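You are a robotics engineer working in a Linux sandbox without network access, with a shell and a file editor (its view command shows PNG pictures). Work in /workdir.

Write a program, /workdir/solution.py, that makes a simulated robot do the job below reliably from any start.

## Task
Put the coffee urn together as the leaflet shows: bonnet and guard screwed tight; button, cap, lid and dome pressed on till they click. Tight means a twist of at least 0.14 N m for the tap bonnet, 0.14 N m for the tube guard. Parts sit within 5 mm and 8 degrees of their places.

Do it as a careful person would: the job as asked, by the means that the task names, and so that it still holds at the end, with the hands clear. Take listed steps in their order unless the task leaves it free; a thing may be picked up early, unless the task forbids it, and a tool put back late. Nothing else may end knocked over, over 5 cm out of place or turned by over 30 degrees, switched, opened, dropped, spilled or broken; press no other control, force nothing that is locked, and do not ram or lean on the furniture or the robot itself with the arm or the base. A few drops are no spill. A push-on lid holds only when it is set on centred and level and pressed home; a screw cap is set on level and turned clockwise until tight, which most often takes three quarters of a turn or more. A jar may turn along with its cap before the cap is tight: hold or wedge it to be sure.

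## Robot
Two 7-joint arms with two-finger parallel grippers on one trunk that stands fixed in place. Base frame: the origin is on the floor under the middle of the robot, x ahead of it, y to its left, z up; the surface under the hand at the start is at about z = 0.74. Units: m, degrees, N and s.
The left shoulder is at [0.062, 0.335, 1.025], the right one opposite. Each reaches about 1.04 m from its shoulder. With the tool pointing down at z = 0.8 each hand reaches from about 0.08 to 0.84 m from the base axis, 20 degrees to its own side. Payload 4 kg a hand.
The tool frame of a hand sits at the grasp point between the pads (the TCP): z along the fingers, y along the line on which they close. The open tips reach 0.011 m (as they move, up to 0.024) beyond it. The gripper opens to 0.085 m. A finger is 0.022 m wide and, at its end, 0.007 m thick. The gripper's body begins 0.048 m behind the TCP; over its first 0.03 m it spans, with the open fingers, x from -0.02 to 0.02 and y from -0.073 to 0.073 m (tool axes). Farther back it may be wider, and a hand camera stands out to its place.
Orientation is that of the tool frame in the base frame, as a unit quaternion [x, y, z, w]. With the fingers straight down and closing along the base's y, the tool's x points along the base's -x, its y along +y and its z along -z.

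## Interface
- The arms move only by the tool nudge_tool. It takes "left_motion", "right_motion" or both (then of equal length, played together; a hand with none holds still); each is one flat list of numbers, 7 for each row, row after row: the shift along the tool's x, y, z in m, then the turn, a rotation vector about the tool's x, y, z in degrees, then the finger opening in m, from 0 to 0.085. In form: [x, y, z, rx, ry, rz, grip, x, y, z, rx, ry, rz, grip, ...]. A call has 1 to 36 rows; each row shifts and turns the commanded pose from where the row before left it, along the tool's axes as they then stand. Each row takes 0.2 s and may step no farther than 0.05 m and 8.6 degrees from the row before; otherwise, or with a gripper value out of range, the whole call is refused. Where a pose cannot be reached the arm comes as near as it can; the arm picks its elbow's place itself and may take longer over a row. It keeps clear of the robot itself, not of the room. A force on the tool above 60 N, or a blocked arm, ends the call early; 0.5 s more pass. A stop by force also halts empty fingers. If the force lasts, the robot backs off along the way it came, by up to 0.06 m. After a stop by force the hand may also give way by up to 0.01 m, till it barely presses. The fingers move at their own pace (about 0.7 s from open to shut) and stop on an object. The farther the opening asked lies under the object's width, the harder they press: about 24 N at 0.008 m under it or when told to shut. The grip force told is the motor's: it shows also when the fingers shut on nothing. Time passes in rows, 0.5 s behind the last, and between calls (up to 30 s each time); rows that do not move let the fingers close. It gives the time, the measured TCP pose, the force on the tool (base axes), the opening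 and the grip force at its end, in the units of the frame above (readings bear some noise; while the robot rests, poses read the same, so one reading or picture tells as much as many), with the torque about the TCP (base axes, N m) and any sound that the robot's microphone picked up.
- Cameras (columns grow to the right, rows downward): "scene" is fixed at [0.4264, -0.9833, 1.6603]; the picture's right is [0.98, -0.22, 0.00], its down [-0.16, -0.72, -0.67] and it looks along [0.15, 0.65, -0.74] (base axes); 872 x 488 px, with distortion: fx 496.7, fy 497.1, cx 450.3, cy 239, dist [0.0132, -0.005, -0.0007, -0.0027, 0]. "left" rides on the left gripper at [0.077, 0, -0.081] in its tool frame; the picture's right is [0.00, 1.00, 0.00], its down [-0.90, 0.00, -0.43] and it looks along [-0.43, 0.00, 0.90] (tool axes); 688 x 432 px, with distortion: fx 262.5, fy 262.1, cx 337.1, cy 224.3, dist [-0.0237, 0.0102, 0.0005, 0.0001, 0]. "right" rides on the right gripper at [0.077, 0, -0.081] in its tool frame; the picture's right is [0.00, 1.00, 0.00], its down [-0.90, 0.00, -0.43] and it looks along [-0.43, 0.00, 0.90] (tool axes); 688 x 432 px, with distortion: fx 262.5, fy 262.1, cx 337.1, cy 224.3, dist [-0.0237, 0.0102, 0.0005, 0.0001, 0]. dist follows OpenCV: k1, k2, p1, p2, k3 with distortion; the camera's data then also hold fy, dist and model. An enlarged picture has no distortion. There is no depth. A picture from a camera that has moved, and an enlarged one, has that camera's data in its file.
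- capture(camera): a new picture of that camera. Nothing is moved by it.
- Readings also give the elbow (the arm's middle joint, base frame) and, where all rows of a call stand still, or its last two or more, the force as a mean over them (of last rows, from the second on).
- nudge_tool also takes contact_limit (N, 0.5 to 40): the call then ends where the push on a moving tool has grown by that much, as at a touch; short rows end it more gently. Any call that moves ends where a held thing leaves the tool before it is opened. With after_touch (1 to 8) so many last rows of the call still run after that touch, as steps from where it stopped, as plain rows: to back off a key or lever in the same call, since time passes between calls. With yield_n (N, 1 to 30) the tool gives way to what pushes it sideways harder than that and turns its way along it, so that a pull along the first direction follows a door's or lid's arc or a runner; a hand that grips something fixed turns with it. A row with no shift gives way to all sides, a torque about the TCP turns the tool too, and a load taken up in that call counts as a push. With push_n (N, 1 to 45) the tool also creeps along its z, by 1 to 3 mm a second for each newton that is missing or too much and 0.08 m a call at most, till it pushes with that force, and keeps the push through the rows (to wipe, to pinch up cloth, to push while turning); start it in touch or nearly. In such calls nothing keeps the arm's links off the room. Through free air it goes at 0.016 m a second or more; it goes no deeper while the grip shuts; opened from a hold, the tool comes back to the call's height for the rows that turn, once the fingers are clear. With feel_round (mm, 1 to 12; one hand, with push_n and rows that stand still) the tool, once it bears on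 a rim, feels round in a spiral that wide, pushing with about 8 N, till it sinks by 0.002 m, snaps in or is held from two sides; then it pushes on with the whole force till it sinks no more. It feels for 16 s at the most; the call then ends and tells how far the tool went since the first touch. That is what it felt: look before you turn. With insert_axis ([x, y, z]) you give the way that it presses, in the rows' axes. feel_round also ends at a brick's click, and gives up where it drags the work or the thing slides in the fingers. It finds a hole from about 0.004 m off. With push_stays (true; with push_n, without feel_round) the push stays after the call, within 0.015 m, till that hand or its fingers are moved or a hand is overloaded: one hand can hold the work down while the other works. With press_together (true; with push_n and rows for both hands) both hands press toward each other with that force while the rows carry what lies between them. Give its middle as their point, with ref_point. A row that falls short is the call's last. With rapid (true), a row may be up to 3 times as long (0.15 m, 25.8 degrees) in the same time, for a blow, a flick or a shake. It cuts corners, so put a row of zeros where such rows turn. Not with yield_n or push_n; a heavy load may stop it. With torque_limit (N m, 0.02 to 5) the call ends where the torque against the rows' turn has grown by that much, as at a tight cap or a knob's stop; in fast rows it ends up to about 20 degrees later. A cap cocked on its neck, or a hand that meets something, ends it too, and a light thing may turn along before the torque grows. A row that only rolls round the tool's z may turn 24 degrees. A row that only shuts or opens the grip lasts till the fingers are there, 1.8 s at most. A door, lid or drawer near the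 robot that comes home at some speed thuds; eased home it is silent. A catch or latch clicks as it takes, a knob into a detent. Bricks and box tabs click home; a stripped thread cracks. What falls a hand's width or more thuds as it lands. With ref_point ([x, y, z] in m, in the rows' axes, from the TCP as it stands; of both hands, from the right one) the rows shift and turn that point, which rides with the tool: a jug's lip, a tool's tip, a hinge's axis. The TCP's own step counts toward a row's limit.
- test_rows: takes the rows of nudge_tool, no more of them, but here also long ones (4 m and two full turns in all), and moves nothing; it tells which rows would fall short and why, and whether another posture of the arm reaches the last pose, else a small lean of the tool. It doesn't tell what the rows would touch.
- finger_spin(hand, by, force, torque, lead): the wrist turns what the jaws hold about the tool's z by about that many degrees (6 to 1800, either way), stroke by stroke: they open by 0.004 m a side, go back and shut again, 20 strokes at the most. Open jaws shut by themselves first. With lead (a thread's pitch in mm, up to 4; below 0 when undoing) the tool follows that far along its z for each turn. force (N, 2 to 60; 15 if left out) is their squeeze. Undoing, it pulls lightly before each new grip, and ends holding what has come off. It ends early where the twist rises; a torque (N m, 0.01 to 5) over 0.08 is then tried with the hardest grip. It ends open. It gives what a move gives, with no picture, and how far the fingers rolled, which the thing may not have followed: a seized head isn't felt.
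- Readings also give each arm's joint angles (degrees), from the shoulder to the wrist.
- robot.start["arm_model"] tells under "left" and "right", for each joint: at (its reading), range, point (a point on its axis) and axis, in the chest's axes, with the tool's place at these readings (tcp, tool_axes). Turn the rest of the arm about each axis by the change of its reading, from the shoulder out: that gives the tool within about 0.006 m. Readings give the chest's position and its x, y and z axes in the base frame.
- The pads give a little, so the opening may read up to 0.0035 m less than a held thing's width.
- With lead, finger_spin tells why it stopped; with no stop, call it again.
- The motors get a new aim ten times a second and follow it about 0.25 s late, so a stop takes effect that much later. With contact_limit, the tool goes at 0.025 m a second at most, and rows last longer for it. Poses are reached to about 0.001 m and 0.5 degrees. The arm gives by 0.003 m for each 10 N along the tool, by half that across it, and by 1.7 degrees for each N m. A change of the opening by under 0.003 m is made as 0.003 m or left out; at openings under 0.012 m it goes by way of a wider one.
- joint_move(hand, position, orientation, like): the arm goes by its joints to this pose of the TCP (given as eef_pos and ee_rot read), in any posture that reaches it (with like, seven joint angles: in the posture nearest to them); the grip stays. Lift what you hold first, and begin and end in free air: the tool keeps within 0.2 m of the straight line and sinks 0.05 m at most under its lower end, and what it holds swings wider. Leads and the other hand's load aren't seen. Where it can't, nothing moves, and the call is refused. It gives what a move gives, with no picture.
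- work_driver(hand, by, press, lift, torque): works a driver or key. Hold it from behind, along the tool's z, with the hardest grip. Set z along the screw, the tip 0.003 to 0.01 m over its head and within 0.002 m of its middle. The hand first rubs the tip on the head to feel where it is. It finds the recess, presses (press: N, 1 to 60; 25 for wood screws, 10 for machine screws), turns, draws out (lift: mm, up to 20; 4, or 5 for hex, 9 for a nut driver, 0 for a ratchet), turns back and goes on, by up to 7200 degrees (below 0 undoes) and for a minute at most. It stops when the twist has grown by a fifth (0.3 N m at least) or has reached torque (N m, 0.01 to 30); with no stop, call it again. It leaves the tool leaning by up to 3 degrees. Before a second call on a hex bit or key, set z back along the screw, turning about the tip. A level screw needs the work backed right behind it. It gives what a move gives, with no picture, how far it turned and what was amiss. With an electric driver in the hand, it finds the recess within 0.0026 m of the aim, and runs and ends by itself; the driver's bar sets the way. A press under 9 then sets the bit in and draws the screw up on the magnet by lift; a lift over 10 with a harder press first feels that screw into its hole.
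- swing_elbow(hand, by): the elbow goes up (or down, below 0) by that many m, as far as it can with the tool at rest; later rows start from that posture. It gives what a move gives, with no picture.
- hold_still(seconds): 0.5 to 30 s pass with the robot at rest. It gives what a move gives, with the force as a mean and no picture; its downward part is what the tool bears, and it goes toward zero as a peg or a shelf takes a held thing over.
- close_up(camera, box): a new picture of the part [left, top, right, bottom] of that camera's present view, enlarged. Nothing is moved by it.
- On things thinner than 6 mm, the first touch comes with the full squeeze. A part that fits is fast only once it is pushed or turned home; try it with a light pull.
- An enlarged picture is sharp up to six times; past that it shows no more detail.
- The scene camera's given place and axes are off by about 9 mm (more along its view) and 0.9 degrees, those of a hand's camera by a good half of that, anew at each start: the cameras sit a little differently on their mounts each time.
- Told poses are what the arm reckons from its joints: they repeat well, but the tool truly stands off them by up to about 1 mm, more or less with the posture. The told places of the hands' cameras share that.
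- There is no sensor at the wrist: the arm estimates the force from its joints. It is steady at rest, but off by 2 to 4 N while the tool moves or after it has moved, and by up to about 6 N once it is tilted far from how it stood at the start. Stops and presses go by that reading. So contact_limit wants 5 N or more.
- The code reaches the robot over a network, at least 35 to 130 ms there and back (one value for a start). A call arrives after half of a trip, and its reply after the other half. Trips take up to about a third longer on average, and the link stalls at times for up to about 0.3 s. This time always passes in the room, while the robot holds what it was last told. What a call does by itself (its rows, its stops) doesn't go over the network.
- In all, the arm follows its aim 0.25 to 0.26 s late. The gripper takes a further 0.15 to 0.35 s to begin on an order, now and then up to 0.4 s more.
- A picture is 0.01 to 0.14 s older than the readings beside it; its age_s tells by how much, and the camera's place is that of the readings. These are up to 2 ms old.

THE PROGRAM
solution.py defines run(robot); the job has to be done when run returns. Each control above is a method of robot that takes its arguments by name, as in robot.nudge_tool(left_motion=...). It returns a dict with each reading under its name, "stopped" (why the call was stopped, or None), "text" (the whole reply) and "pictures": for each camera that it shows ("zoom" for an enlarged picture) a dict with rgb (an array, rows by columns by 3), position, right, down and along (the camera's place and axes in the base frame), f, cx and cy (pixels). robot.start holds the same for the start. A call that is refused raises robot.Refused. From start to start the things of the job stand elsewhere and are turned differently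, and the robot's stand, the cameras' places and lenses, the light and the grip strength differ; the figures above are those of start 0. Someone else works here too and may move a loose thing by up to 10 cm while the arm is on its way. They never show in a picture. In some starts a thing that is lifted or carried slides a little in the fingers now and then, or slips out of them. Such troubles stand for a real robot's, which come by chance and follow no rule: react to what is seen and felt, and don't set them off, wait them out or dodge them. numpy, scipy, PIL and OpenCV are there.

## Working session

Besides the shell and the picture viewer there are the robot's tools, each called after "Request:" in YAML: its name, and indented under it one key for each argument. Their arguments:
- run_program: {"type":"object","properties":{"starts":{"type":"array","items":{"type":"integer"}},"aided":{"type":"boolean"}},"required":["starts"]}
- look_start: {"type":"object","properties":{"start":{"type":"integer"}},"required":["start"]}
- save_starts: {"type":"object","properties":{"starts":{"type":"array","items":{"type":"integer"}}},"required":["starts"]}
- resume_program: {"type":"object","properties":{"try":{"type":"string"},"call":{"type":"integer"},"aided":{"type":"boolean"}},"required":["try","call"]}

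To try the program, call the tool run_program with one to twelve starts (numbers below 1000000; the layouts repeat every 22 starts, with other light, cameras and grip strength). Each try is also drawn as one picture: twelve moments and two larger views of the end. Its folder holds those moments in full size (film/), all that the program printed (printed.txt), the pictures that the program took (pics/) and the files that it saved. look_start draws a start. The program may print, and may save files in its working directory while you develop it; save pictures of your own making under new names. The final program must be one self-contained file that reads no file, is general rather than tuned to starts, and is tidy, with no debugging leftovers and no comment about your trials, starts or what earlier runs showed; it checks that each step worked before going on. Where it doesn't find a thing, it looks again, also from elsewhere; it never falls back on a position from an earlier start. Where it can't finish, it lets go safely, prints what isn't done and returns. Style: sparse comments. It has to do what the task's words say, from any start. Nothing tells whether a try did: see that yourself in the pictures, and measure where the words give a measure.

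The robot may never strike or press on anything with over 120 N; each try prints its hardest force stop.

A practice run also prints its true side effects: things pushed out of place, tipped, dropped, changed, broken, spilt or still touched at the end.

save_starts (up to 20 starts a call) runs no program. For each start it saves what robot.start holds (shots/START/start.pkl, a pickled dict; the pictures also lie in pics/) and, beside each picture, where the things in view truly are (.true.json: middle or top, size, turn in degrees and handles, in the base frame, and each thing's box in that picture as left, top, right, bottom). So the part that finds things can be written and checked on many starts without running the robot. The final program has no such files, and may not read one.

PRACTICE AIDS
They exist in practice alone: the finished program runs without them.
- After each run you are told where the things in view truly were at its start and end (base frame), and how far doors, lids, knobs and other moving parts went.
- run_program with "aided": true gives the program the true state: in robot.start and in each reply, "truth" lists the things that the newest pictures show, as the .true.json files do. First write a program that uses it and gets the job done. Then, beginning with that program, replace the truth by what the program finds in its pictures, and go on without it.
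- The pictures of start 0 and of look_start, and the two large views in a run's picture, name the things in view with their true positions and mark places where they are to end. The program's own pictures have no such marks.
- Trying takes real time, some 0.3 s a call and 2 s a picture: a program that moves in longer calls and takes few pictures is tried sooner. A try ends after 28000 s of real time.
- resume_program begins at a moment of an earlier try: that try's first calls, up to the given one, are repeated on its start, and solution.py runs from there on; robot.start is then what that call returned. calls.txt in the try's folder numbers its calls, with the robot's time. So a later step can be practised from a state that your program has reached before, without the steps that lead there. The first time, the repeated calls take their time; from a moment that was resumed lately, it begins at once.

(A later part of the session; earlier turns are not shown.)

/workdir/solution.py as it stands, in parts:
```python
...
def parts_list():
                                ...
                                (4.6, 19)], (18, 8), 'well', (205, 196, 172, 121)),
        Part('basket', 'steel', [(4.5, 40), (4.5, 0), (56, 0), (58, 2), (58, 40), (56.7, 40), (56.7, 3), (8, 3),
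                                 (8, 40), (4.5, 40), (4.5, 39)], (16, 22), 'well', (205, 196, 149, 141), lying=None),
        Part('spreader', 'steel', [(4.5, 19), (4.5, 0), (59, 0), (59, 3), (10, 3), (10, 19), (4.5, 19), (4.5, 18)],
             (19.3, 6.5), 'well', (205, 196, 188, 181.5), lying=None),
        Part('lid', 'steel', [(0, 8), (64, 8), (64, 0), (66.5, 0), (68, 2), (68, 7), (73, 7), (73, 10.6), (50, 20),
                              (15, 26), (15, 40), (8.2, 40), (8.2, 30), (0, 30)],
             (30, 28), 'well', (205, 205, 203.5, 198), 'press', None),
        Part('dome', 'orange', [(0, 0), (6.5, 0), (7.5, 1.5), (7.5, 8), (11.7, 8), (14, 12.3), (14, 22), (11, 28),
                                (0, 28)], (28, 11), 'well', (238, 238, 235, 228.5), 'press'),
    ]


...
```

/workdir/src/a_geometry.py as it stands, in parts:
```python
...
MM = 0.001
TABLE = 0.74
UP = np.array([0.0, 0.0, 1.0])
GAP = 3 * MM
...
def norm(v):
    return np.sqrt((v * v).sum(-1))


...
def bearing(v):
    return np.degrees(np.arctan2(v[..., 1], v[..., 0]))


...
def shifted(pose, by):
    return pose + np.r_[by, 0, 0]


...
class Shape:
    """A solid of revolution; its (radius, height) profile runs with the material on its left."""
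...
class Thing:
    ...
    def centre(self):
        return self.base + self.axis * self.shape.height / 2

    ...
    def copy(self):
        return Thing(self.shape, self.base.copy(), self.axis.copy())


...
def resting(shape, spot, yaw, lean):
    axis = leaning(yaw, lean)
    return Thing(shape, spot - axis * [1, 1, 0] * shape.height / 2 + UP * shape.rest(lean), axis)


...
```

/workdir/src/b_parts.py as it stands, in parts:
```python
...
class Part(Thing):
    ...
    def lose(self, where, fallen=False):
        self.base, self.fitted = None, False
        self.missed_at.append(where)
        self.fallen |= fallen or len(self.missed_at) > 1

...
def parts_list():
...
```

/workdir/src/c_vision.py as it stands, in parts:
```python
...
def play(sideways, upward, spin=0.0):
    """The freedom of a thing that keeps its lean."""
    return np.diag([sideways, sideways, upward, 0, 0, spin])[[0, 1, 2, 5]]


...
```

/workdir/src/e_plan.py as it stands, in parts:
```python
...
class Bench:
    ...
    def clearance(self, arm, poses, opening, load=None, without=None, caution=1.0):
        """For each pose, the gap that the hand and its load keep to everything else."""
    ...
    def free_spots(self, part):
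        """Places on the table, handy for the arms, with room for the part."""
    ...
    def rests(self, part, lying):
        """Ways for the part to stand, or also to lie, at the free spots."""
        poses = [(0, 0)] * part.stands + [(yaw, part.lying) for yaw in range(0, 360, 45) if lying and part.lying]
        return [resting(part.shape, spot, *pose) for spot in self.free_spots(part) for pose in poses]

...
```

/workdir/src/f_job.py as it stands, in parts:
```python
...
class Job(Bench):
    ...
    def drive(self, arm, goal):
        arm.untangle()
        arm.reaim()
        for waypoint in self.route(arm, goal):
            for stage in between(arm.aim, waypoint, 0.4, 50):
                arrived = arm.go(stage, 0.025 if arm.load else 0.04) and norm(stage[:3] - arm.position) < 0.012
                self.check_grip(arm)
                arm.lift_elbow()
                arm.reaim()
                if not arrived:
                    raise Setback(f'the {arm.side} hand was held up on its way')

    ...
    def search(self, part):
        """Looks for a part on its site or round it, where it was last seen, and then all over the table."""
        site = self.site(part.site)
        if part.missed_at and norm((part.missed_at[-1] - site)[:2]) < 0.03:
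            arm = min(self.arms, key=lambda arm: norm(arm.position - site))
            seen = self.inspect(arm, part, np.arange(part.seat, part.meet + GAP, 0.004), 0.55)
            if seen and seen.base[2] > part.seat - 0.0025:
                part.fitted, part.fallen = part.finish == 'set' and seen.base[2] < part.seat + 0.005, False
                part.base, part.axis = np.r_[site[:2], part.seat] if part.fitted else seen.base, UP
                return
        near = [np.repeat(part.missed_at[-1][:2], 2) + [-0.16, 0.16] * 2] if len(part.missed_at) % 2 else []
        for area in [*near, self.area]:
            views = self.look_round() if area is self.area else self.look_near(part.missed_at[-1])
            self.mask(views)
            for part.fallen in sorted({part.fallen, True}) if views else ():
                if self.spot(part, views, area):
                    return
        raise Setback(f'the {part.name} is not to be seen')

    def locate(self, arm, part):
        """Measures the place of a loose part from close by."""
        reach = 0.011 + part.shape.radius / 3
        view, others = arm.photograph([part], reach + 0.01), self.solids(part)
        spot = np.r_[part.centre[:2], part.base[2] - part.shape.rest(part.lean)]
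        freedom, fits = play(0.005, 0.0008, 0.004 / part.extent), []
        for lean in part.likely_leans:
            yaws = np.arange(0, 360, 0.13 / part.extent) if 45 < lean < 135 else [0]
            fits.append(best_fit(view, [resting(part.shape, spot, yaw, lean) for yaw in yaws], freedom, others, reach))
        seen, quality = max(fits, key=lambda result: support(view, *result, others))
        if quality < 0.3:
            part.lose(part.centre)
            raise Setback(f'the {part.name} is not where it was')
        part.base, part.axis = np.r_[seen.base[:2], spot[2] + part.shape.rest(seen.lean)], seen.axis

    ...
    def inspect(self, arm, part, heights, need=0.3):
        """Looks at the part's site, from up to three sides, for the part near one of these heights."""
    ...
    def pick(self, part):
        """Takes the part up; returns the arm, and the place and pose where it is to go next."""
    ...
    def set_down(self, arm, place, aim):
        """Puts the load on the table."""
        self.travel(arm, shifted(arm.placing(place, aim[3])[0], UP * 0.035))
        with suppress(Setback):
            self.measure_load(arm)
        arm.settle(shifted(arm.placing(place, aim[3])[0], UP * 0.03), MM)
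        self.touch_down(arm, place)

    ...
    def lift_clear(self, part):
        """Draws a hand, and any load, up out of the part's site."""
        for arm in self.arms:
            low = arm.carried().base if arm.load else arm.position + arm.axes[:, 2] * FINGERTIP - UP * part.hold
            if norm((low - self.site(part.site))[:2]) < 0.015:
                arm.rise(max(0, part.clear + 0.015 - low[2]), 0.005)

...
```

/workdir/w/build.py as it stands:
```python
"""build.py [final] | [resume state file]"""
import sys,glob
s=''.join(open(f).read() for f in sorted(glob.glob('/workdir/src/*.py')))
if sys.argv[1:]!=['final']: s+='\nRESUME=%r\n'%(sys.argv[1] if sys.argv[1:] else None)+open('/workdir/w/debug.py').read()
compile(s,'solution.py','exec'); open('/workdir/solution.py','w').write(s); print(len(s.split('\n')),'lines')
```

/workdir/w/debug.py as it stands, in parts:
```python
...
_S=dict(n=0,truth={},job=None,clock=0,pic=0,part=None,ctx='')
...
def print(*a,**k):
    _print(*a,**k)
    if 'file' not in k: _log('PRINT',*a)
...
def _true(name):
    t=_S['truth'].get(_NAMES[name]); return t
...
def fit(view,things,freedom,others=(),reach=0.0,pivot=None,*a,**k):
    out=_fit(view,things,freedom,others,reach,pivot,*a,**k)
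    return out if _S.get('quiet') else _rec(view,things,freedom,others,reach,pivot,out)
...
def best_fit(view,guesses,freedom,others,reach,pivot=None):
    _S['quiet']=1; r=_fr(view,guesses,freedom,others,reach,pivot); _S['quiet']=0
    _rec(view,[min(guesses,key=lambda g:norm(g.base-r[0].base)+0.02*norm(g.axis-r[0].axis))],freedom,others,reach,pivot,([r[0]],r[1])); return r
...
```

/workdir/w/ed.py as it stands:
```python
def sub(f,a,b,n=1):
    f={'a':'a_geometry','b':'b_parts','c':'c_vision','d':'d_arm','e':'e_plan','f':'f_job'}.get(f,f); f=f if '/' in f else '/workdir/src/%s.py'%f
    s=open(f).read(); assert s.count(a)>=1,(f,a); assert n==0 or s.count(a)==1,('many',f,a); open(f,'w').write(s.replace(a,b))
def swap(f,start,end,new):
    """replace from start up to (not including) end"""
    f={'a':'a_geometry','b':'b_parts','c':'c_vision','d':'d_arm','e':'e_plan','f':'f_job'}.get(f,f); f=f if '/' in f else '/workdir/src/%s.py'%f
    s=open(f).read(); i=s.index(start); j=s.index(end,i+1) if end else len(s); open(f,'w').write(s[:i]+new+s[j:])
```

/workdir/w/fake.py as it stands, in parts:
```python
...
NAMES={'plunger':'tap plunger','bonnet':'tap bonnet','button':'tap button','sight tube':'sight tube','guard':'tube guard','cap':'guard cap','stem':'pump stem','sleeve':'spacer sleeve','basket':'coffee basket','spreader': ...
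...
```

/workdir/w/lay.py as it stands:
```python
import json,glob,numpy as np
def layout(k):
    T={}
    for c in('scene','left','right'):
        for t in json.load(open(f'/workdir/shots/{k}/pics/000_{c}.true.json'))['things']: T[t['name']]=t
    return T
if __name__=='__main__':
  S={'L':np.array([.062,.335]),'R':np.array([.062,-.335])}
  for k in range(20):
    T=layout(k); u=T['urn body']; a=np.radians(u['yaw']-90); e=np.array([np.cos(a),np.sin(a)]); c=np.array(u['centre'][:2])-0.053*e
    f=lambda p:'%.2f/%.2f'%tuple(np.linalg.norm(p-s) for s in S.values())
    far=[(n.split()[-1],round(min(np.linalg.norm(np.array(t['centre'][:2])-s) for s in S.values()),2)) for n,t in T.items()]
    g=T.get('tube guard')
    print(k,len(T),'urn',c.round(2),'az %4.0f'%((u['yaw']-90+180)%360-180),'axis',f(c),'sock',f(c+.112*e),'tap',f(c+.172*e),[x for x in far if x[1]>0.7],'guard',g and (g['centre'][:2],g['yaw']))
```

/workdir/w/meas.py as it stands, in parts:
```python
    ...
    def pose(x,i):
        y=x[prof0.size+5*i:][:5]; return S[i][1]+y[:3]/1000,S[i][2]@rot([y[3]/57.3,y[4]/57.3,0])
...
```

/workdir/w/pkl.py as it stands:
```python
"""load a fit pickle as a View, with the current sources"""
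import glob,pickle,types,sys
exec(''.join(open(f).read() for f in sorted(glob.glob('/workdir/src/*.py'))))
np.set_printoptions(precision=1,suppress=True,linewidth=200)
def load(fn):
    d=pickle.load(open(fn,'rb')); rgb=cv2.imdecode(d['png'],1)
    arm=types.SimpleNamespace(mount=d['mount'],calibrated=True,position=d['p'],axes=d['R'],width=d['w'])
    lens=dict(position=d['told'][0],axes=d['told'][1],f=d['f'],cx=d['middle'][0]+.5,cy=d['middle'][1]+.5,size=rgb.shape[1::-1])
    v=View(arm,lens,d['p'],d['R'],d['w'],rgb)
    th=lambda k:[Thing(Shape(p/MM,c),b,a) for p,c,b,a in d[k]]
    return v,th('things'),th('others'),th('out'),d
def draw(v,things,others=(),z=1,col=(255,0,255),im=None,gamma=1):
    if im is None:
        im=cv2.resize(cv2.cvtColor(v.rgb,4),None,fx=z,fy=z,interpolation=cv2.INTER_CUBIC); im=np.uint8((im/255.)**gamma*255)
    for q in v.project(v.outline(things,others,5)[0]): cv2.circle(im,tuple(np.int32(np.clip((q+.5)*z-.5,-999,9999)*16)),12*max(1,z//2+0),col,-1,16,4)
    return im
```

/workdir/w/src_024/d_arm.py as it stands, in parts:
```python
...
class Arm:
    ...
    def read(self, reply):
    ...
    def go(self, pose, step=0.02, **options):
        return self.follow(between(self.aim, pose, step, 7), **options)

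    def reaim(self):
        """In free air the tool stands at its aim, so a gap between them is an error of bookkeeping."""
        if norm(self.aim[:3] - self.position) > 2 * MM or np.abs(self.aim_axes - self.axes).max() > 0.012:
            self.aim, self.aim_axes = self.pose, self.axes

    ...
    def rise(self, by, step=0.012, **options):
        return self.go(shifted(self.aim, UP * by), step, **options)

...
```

View /workdir/w/v1.png

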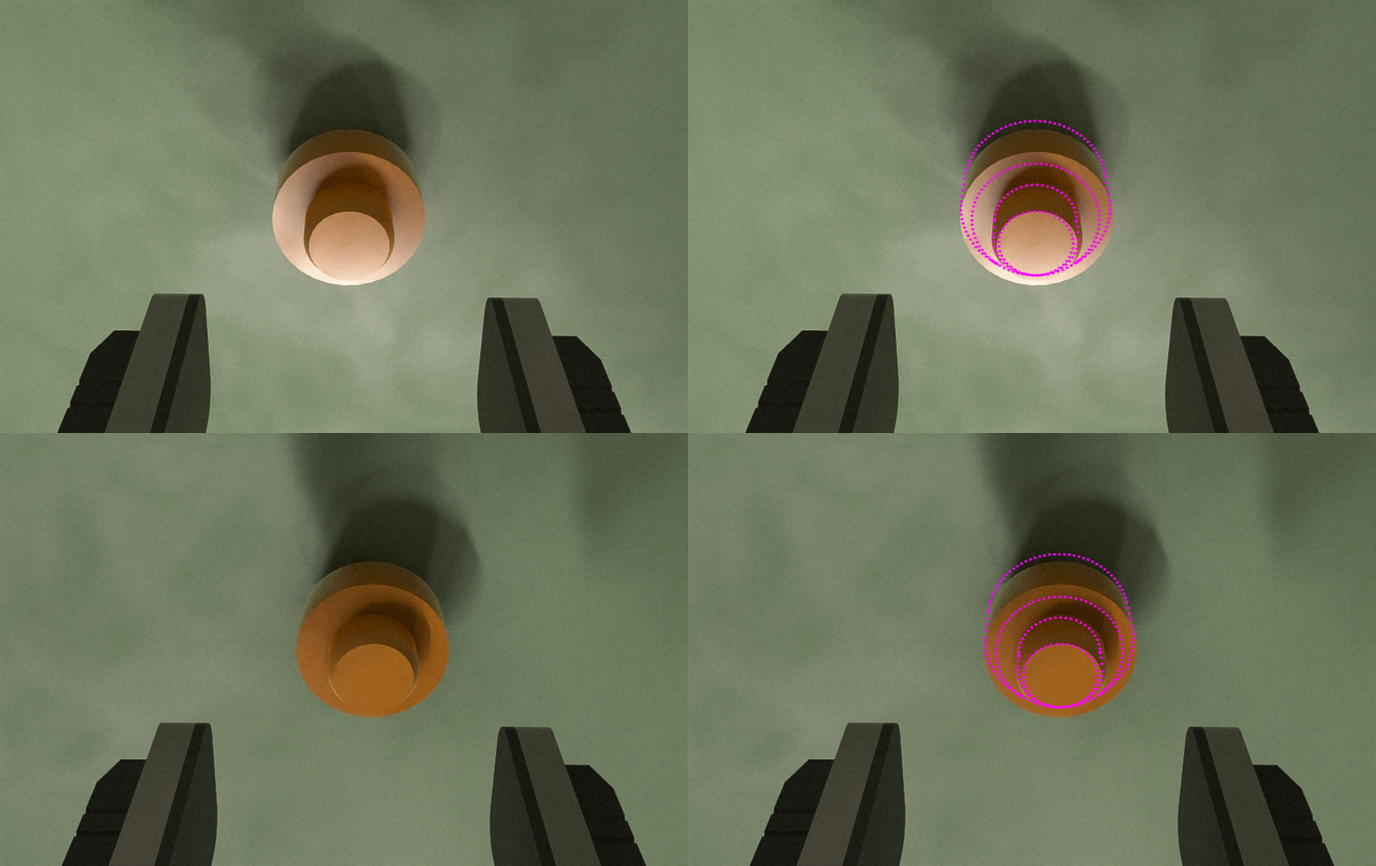

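```bash
cd /workdir && cat w/opt.py; cat w/slips.py; python3 w/slips.py 027 | head -20; cat w/fake.py | head -30
```

```text
"""opt.py part: refine a part's profile on the saved close-ups"""
exec(open('/workdir/w/pkl.py').read())
name=sys.argv[1]; part={p.name:p for p in parts_list()}[name]; short=name.split()[-1]
P0=part.shape.profile/MM
data=[]
for ctx in ('locate','inspect'):
    fs=sorted(glob.glob('/workdir/runs/0[12]*/fits/*_%s_%s.pkl'%(short,ctx)))
    fs=[f for f in fs if f.split('/')[3]>='019']
    seen={}
    for f in fs:
        r=f.split('/')[3]; seen[r]=seen.get(r,0)+1
        if seen[r]>2: continue
        v,th,oth,out,d=load(f)
        if d['q']<0.2: continue
        t=out[0]
        if ctx=='inspect':
            if part.finish=='screw': continue
            z=part.seat
        else:
            z=TABLE+part.shape.rest(t.lean)+(0.005 if name=='sight tube' else 0)
            if name=='sight tube': z=t.base[2]
        data.append((v,np.r_[t.base[:2],z],t.axis,oth,ctx))
def score(P,show=False):
    s=Shape(P,part.shape.colour); qs=[]
    for v,b,a,oth,ctx in data:
        o,q=fit(v,[Thing(s,b,a)],np.r_[SLIDE*0.003,np.eye(6)[2:3]*0.0005],oth,0.004 if show else 0)
        qs.append(q)
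    if show: print(' '.join('%s%.2f'%(d[4][0],q) for d,q in zip(data,qs)))
    return np.mean(qs)
groups=[]
for c in (0,1):
    for val in sorted(set(P0[:,c])):
        if val==0: continue
        groups.append((c,np.abs(P0[:,c]-val)<0.01))
P=P0.copy(); best=score(P); score(P,True)
for step in (1.2,0.6,0.6,0.3):
    for c,m in groups:
        for sgn in (1,-1):
            moved=False
            for _ in range(3):
                Q=P.copy(); Q[m,c]+=sgn*step
                if (Q<0).any(): break
                try: s=score(Q)
                except Exception: break
                if s>best+0.003: P,best,moved=Q,s,True
                else: break
            if moved: break
score(P,True)
print(name,'%.3f'%best,[tuple(round(float(x),1) for x in p) for p in P])
print('   was',[tuple(round(float(x),1) for x in p) for p in P0])
import sys,re,glob,pickle,numpy as np
for f in sorted(f for a in sys.argv[1:] for f in glob.glob('/workdir/runs/%s*/log.txt'%a)):
    L=open(f).read().split('\n')
    for i,l in enumerate(L):
        m=re.search(r'PRINT Trying again: the (.*) slipped',l)
        if not m: continue
        pos=[x for x in L[:i] if '    . ' in x][-1]; p=np.array(re.search(r'\[([^\]]*)\]',pos)[1].split(),float)
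        t=int(l.split()[1][1:]); g=[x for x in L[:i] if '    . ' in x and not re.search(r' b-?\d',x) and 'left the tool' not in x][-1]; t0=int(g.split()[1][1:]); p0=np.array(re.search(r'\[([^\]]*)\]',g)[1].split(),float)
        nx=[x for x in L[i:] if 'fit fits' in x and '_locate' in x][:1]; out=''
        if nx:
            d=pickle.load(open(f[:-7]+nx[0].split()[3]+'.pkl','rb')); T=d['truth']; n=[k for k in T if k.endswith(m[1].split()[-1].replace('spreader','plate'))][0]; u=T['urn body']; a=np.radians(u['yaw']-90); c=np.array(u['centre'][:2])-0.053*np.array([np.cos(a),np.sin(a)])
            out='landed %.0f from hand, %.0f from urn, tilt %d'%(np.linalg.norm(np.array(T[n]['centre'][:2])*1000-p[:2]),1000*np.linalg.norm(c-T[n]['centre'][:2]),T[n]['tilt'])
        print(f.split('/')[3],m[1],'after %ds, %.0f mm across, %.0f up;'%(t-t0,np.linalg.norm((p-p0)[:2]),(p-p0)[2]),out)
027_start40 spreader after 0s, 0 mm across, 0 up; landed 38 from hand, 366 from urn, tilt 0
027_start40 spreader after 0s, 0 mm across, 0 up; landed 3 from hand, 369 from urn, tilt 0
027_start49 sleeve after 0s, 0 mm across, 0 up; landed 20 from hand, 348 from urn, tilt 90
027_start49 sleeve after 0s, 0 mm across, 0 up; landed 139 from hand, 367 from urn, tilt 0
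027_start52 guard after 0s, 0 mm across, 0 up; landed 34 from hand, 376 from urn, tilt 92
"""Offline kinematic stand-in for planner tests."""
import sys,glob,pickle,time; sys.path.insert(0,'/workdir/w')
exec(''.join(open(f).read() for f in sorted(glob.glob('/workdir/src/[a-f]_*.py'))))
from lay import layout
np.set_printoptions(precision=3,suppress=True,linewidth=170)
NAMES={'plunger':'tap plunger','bonnet':'tap bonnet','button':'tap button','sight tube':'sight tube','guard':'tube guard','cap':'guard cap','stem':'pump stem','sleeve':'spacer sleeve','basket':'coffee basket','spreader':'spreader plate','lid':'urn lid','dome':'lid dome'}
class Fake:
    def __init__(s,k): s.start=pickle.load(open(f'/workdir/shots/{k}/start.pkl','rb')); s.start['text']=''
    def capture(s,camera): return s.start
def put(arm,pose): arm.pose=np.array(pose,float); arm.position=arm.pose[:3]; arm.axes=frames(arm.pose); arm.aim,arm.aim_axes=arm.pose,arm.axes
def world(k):
    j=Job(Fake(k)); T=layout(k); u=T['urn body']; yaw=u['yaw']-90.
    j.set_urn(np.array(u['centre'])-0.053*heading(yaw),yaw); j.area=np.array([0.36,1.08,-0.8,0.55]); j.leaflet=Leaflet(np.array([0.86,-0.5,TABLE]),0)
    for p in j.parts:
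        t=T.get(NAMES[p.name])
        if t is None: p.base=np.array([0.45,0.0,TABLE]); continue
        c=np.array(t['centre'])
        if t['tilt']>45: r=resting(p.shape,np.r_[c[:2],TABLE],t['yaw'],p.lying); p.base,p.axis=r.base,r.axis
        else: p.base=np.r_[c[:2],TABLE+0.005*(p.name=='sight tube')]
    j.holder=Thing(HOLDER,np.r_[j.parts[3].base[:2],TABLE])
    for a in j.arms: put(a,a.park); a.calibrated=True
    return j
def fake_go(self,pose,step=0,**k): put(self,pose); return True
Arm.go=fake_go; Arm.lift_elbow=Arm.untangle=lambda s:0; Job.check_grip=lambda s,a:0
if __name__=='__main__':
  for k in map(int,sys.argv[1:]):
    j=world(k); out=[]; t0=time.time(); l=j.leeway(); out.append('leeway %.0f'%l)
    if l<60:
        pull,swing=j.handier_place(); out.append('haul %s %s grips %s'%(pull*1000,swing,[(a.side,k_,round(c,1),p_[3:]) for a in j.arms for k_,(c,p_) in j.grasps(a,TAP_GRIP,j.mounts['tap']).items()])); j.set_urn(j.foot+pull,j.yaw+swing)
    for p in j.parts:
```

```bash
cd /workdir && cat > /tmp/e1.py <<'E'
exec(open('/workdir/w/ed.py').read())
sub('f',"""        for lean in part.likely_leans:
            yaws = np.arange""","""        for lean in part.leans:
            yaws = np.arange""")
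sub('f',"""                arm.rise(max(0, part.clear + 0.015 - low[2]), 0.005)""","""                arm.go(shifted(arm.pose, UP * max(0, part.clear + 0.015 - low[2])), 0.005)""")
sub('f',"""        arm.reaim()
        for waypoint in""","""        arm.reaim()
        if self.clearance(arm, arm.pose[None], arm.width, arm.load, caution=0)[0] < MM:
            arm.rise(0.03, 0.005)
        for waypoint in""")
sub('f',"""        if part.missed_at and norm((part.missed_at[-1] - site)[:2]) < 0.03:
            arm = min(self.arms, key=lambda arm: norm(arm.position - site))
            seen = self.inspect(arm, part, np.arange(part.seat, part.meet + GAP, 0.004), 0.55)""",
"""        if part.missed_at and norm((part.missed_at[-1] - site)[:2]) < 0.07:
            arm = min(self.arms, key=lambda arm: norm(arm.position - site))
            need = 0.56 if part.name in ('plunger', 'dome') else 0.43  # these two resemble their empty fittings
            seen = self.inspect(arm, part, np.arange(part.seat, part.meet + GAP, 0.004), need)""")
E
python3 /tmp/e1.py; cat > w/t_prof.py <<'E'
"""t_prof.py part files... : refine a profile on pictures, using the true lean"""
exec(open('/workdir/w/pkl.py').read())
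exec([l for l in open('/workdir/w/fake.py') if l.startswith('NAMES')][0])
name=sys.argv[1]; part={p.name:p for p in parts_list()}[name]
P0=np.array(eval(sys.argv[2]),float) if sys.argv[2]!='-' else part.shape.profile/MM
data=[]
for f in sys.argv[3:]:
    v,th,oth,out,d=load(f); t=d['truth'][NAMES[name]]
    if norm((np.array(t['centre'])-out[0].centre)[:2])>0.008 or t['centre'][2]>TABLE+0.03: continue
    lean=0 if t['tilt']<20 else 180 if t['tilt']>160 else t['tilt']
    spot=np.r_[t['centre'][:2],TABLE]; s=Shape(P0)
    b,q=best_fit(v,[resting(s,spot,y,lean) for y in (np.arange(0,360,8) if 0<lean<180 else [0])],play(0.003,0.0008,0.2),oth,0.004)
    data.append((v,np.r_[b.centre[:2],TABLE],bearing(b.axis),lean,oth))
cls=np.array([0 if d[3]==0 else 2 if d[3]==180 else 1 for d in data]); W=1/np.bincount(cls)[cls]; W/=W.sum()
def score(P,show=False):
    s=Shape(P,part.shape.colour); qs=[]; ims=[]
    for v,c,y,lean,oth in data:
        o,q=fit(v,[resting(s,c,y,lean)],play(0.002,0.0005,0.1),oth,0.003 if show else 0); qs.append(q)
        if show: ims.append(draw(v,o,oth))
    if show:
        print(' '.join('%d:%.2f'%(d[3],q) for d,q in zip(data,qs)))
        ims=[ims[i][60:340,190:500] for c in (0,1,2) for i in np.flatnonzero(cls==c)[:4]]; ims+=[ims[0]*0]*(-len(ims)%4)
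        cv2.imwrite('w/v1.png',np.vstack([np.hstack(ims[k:k+4]) for k in range(0,len(ims),4)]))
    return W@qs
groups=[(c,np.abs(P0[:,c]-val)<0.01) for c in (0,1) for val in sorted(set(P0[:,c])) if val and not(c==1 and val==P0[:,1].max())]
P=P0.copy(); best=score(P); score(P,True)
for step in (1.2,0.6,0.6,0.3):
    for c,m in groups:
        for sgn in (1,-1):
            moved=False
            for _ in range(3):
                Q=P.copy(); Q[m,c]+=sgn*step
                if (Q<0).any(): break
                try: s=score(Q)
                except Exception: break
                if s>best+0.002: P,best,moved=Q,s,True
                else: break
            if moved: break
score(P,True)
print(name,'%.3f'%best,[tuple(round(float(x),1) for x in p) for p in P])
E
time python3 w/t_prof.py dome "[(0,0),(6.5,0),(7.5,1.5),(7.5,10),(14,10),(14,22),(11,28),(0,28)]" runs/033_start6[6789]/fits/*dome_locate.pkl runs/033_start71/fits/*dome_locate.pkl
```

```text
180:0.47 180:0.41 180:0.41 0:0.61 0:0.60 0:0.61 0:0.61
180:0.66 180:0.63 180:0.62 0:0.68 0:0.62 0:0.61 0:0.62
dome 0.634 [(0.0, 0.0), (7.4, 0.0), (2.1, 1.5), (2.1, 10.0), (14.0, 10.0), (14.0, 21.1), (11.0, 28.0), (0.0, 28.0)]
real	0m6.659s
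user	0m6.811s
sys	0m0.072s
```

View /workdir/w/v1.png

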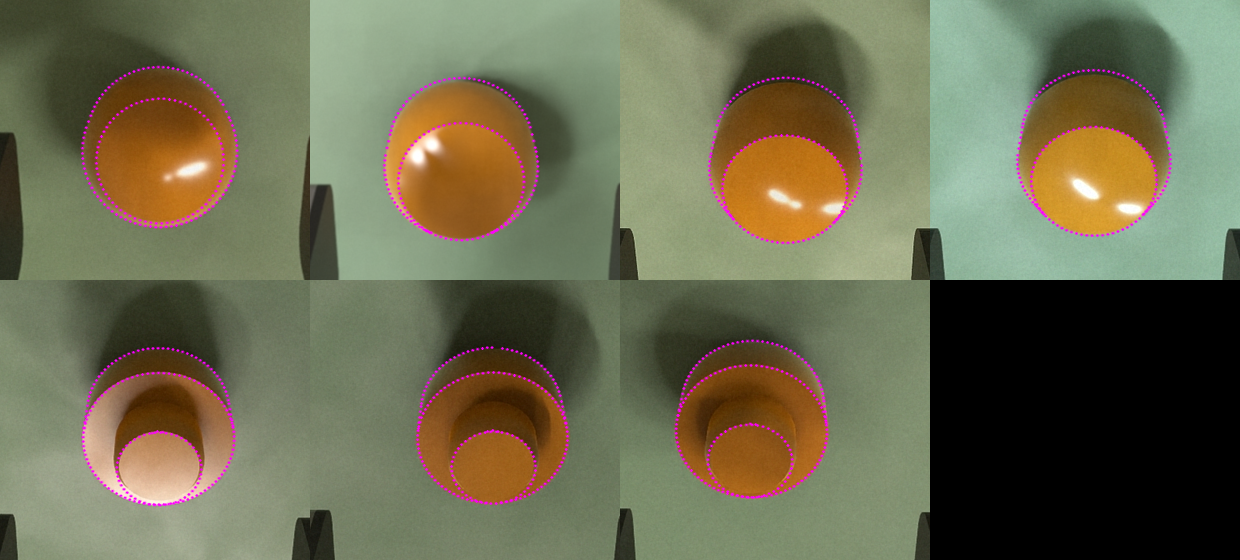

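```bash
cd /workdir && python3 w/t_prof.py dome "[(0,0),(7,0),(7.9,1.5),(7.9,12),(14,12),(14.01,21),(11,28),(0,28)]" runs/033_start6[6789]/fits/*dome_locate.pkl runs/033_start71/fits/*dome_locate.pkl
cat > w/exp_flip.py <<'E'

def _flip(j,p):
    _S['part']=p; rests=j.rests
    goal=[resting(p.shape,s,0,180) for s in j.free_spots(p)][0]
    j.berth=lambda part,h: goal; j.rests=lambda part,lying: [r for r in rests(part,True) if r.lies]
    clear=p.clear; p.clear=p.release+0.03
    try:
        for _ in range(5):
            if p.base is None: j.search(p)
            if p.lean>135: break
            try:
                arm,place,aim=j.pick(p); j.set_down(arm,place or goal,aim)
            except Setback as e: print('flip:',e)
    finally:
        del j.berth, j.rests; p.clear=clear
    print('FLIPPED',p.name,p.lean,_true(p.name))
    if p.base is not None:
        c=p.centre; p.axis=UP; p.lose(c)
_pr=Job.prepare
def _prep(j):
    _pr(j)
    for p in j.parts:
        if p.name in('bonnet','button','cap','dome'):
            try: _flip(j,p)
            except Setback as e: print('flip failed',e)
    for p in j.parts:
        if p.base is None: j.search(p)
Job.prepare=_prep
E

```

```text
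180:0.44 180:0.38 180:0.36 0:0.70 0:0.76 0:0.79 0:0.79
180:0.51 180:0.47 180:0.44 0:0.69 0:0.74 0:0.79 0:0.78
dome 0.613 [(0.0, 0.0), (7.0, 0.0), (7.9, 0.3), (7.9, 11.7), (14.0, 11.7), (14.0, 21.6), (11.0, 28.0), (0.0, 28.0)]
```

View /workdir/w/v1.png

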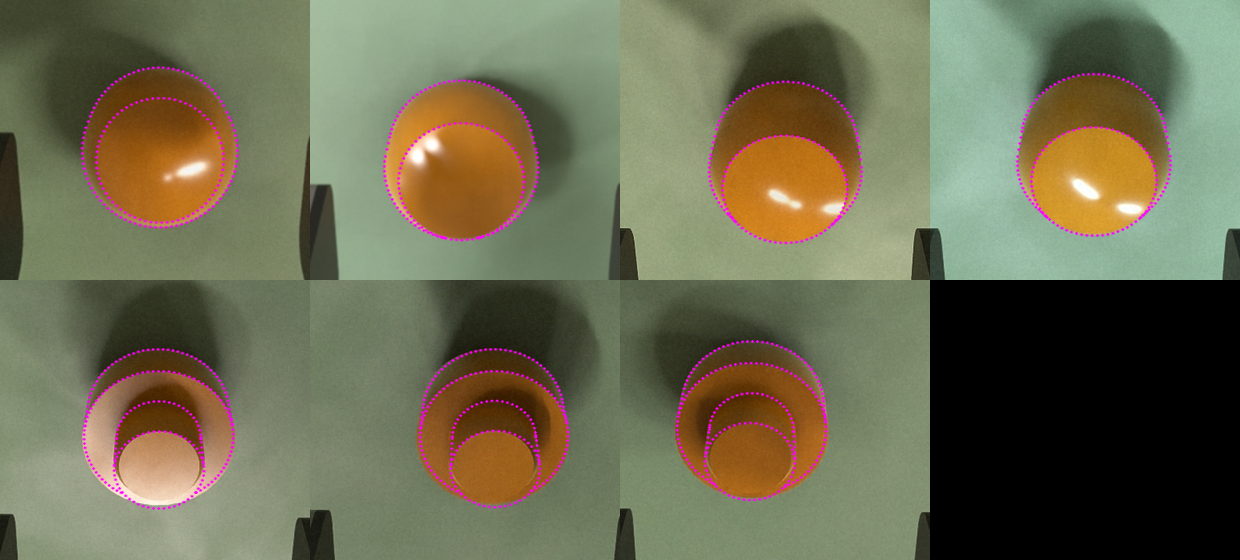

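```bash
cd /workdir && cat > /tmp/e1.py <<'E'
exec(open('/workdir/w/ed.py').read())
sub('b',"""[(0, 0), (6.5, 0), (7.5, 1.5), (7.5, 8), (11.7, 8), (14, 12.3), (14, 22), (11, 28),
                                (0, 28)], (28, 11),""","""[(0, 0), (7.3, 0), (8, 2.5), (8, 11.6), (14.2, 11.6), (14, 21.6), (11, 28), (0, 28)],
             (28, 11),""")
E
python3 /tmp/e1.py; python3 w/build.py; cat w/exp_flip.py >> solution.py; python3 -c "compile(open('solution.py').read(),'s','exec')"
```

```text
1822 lines
```

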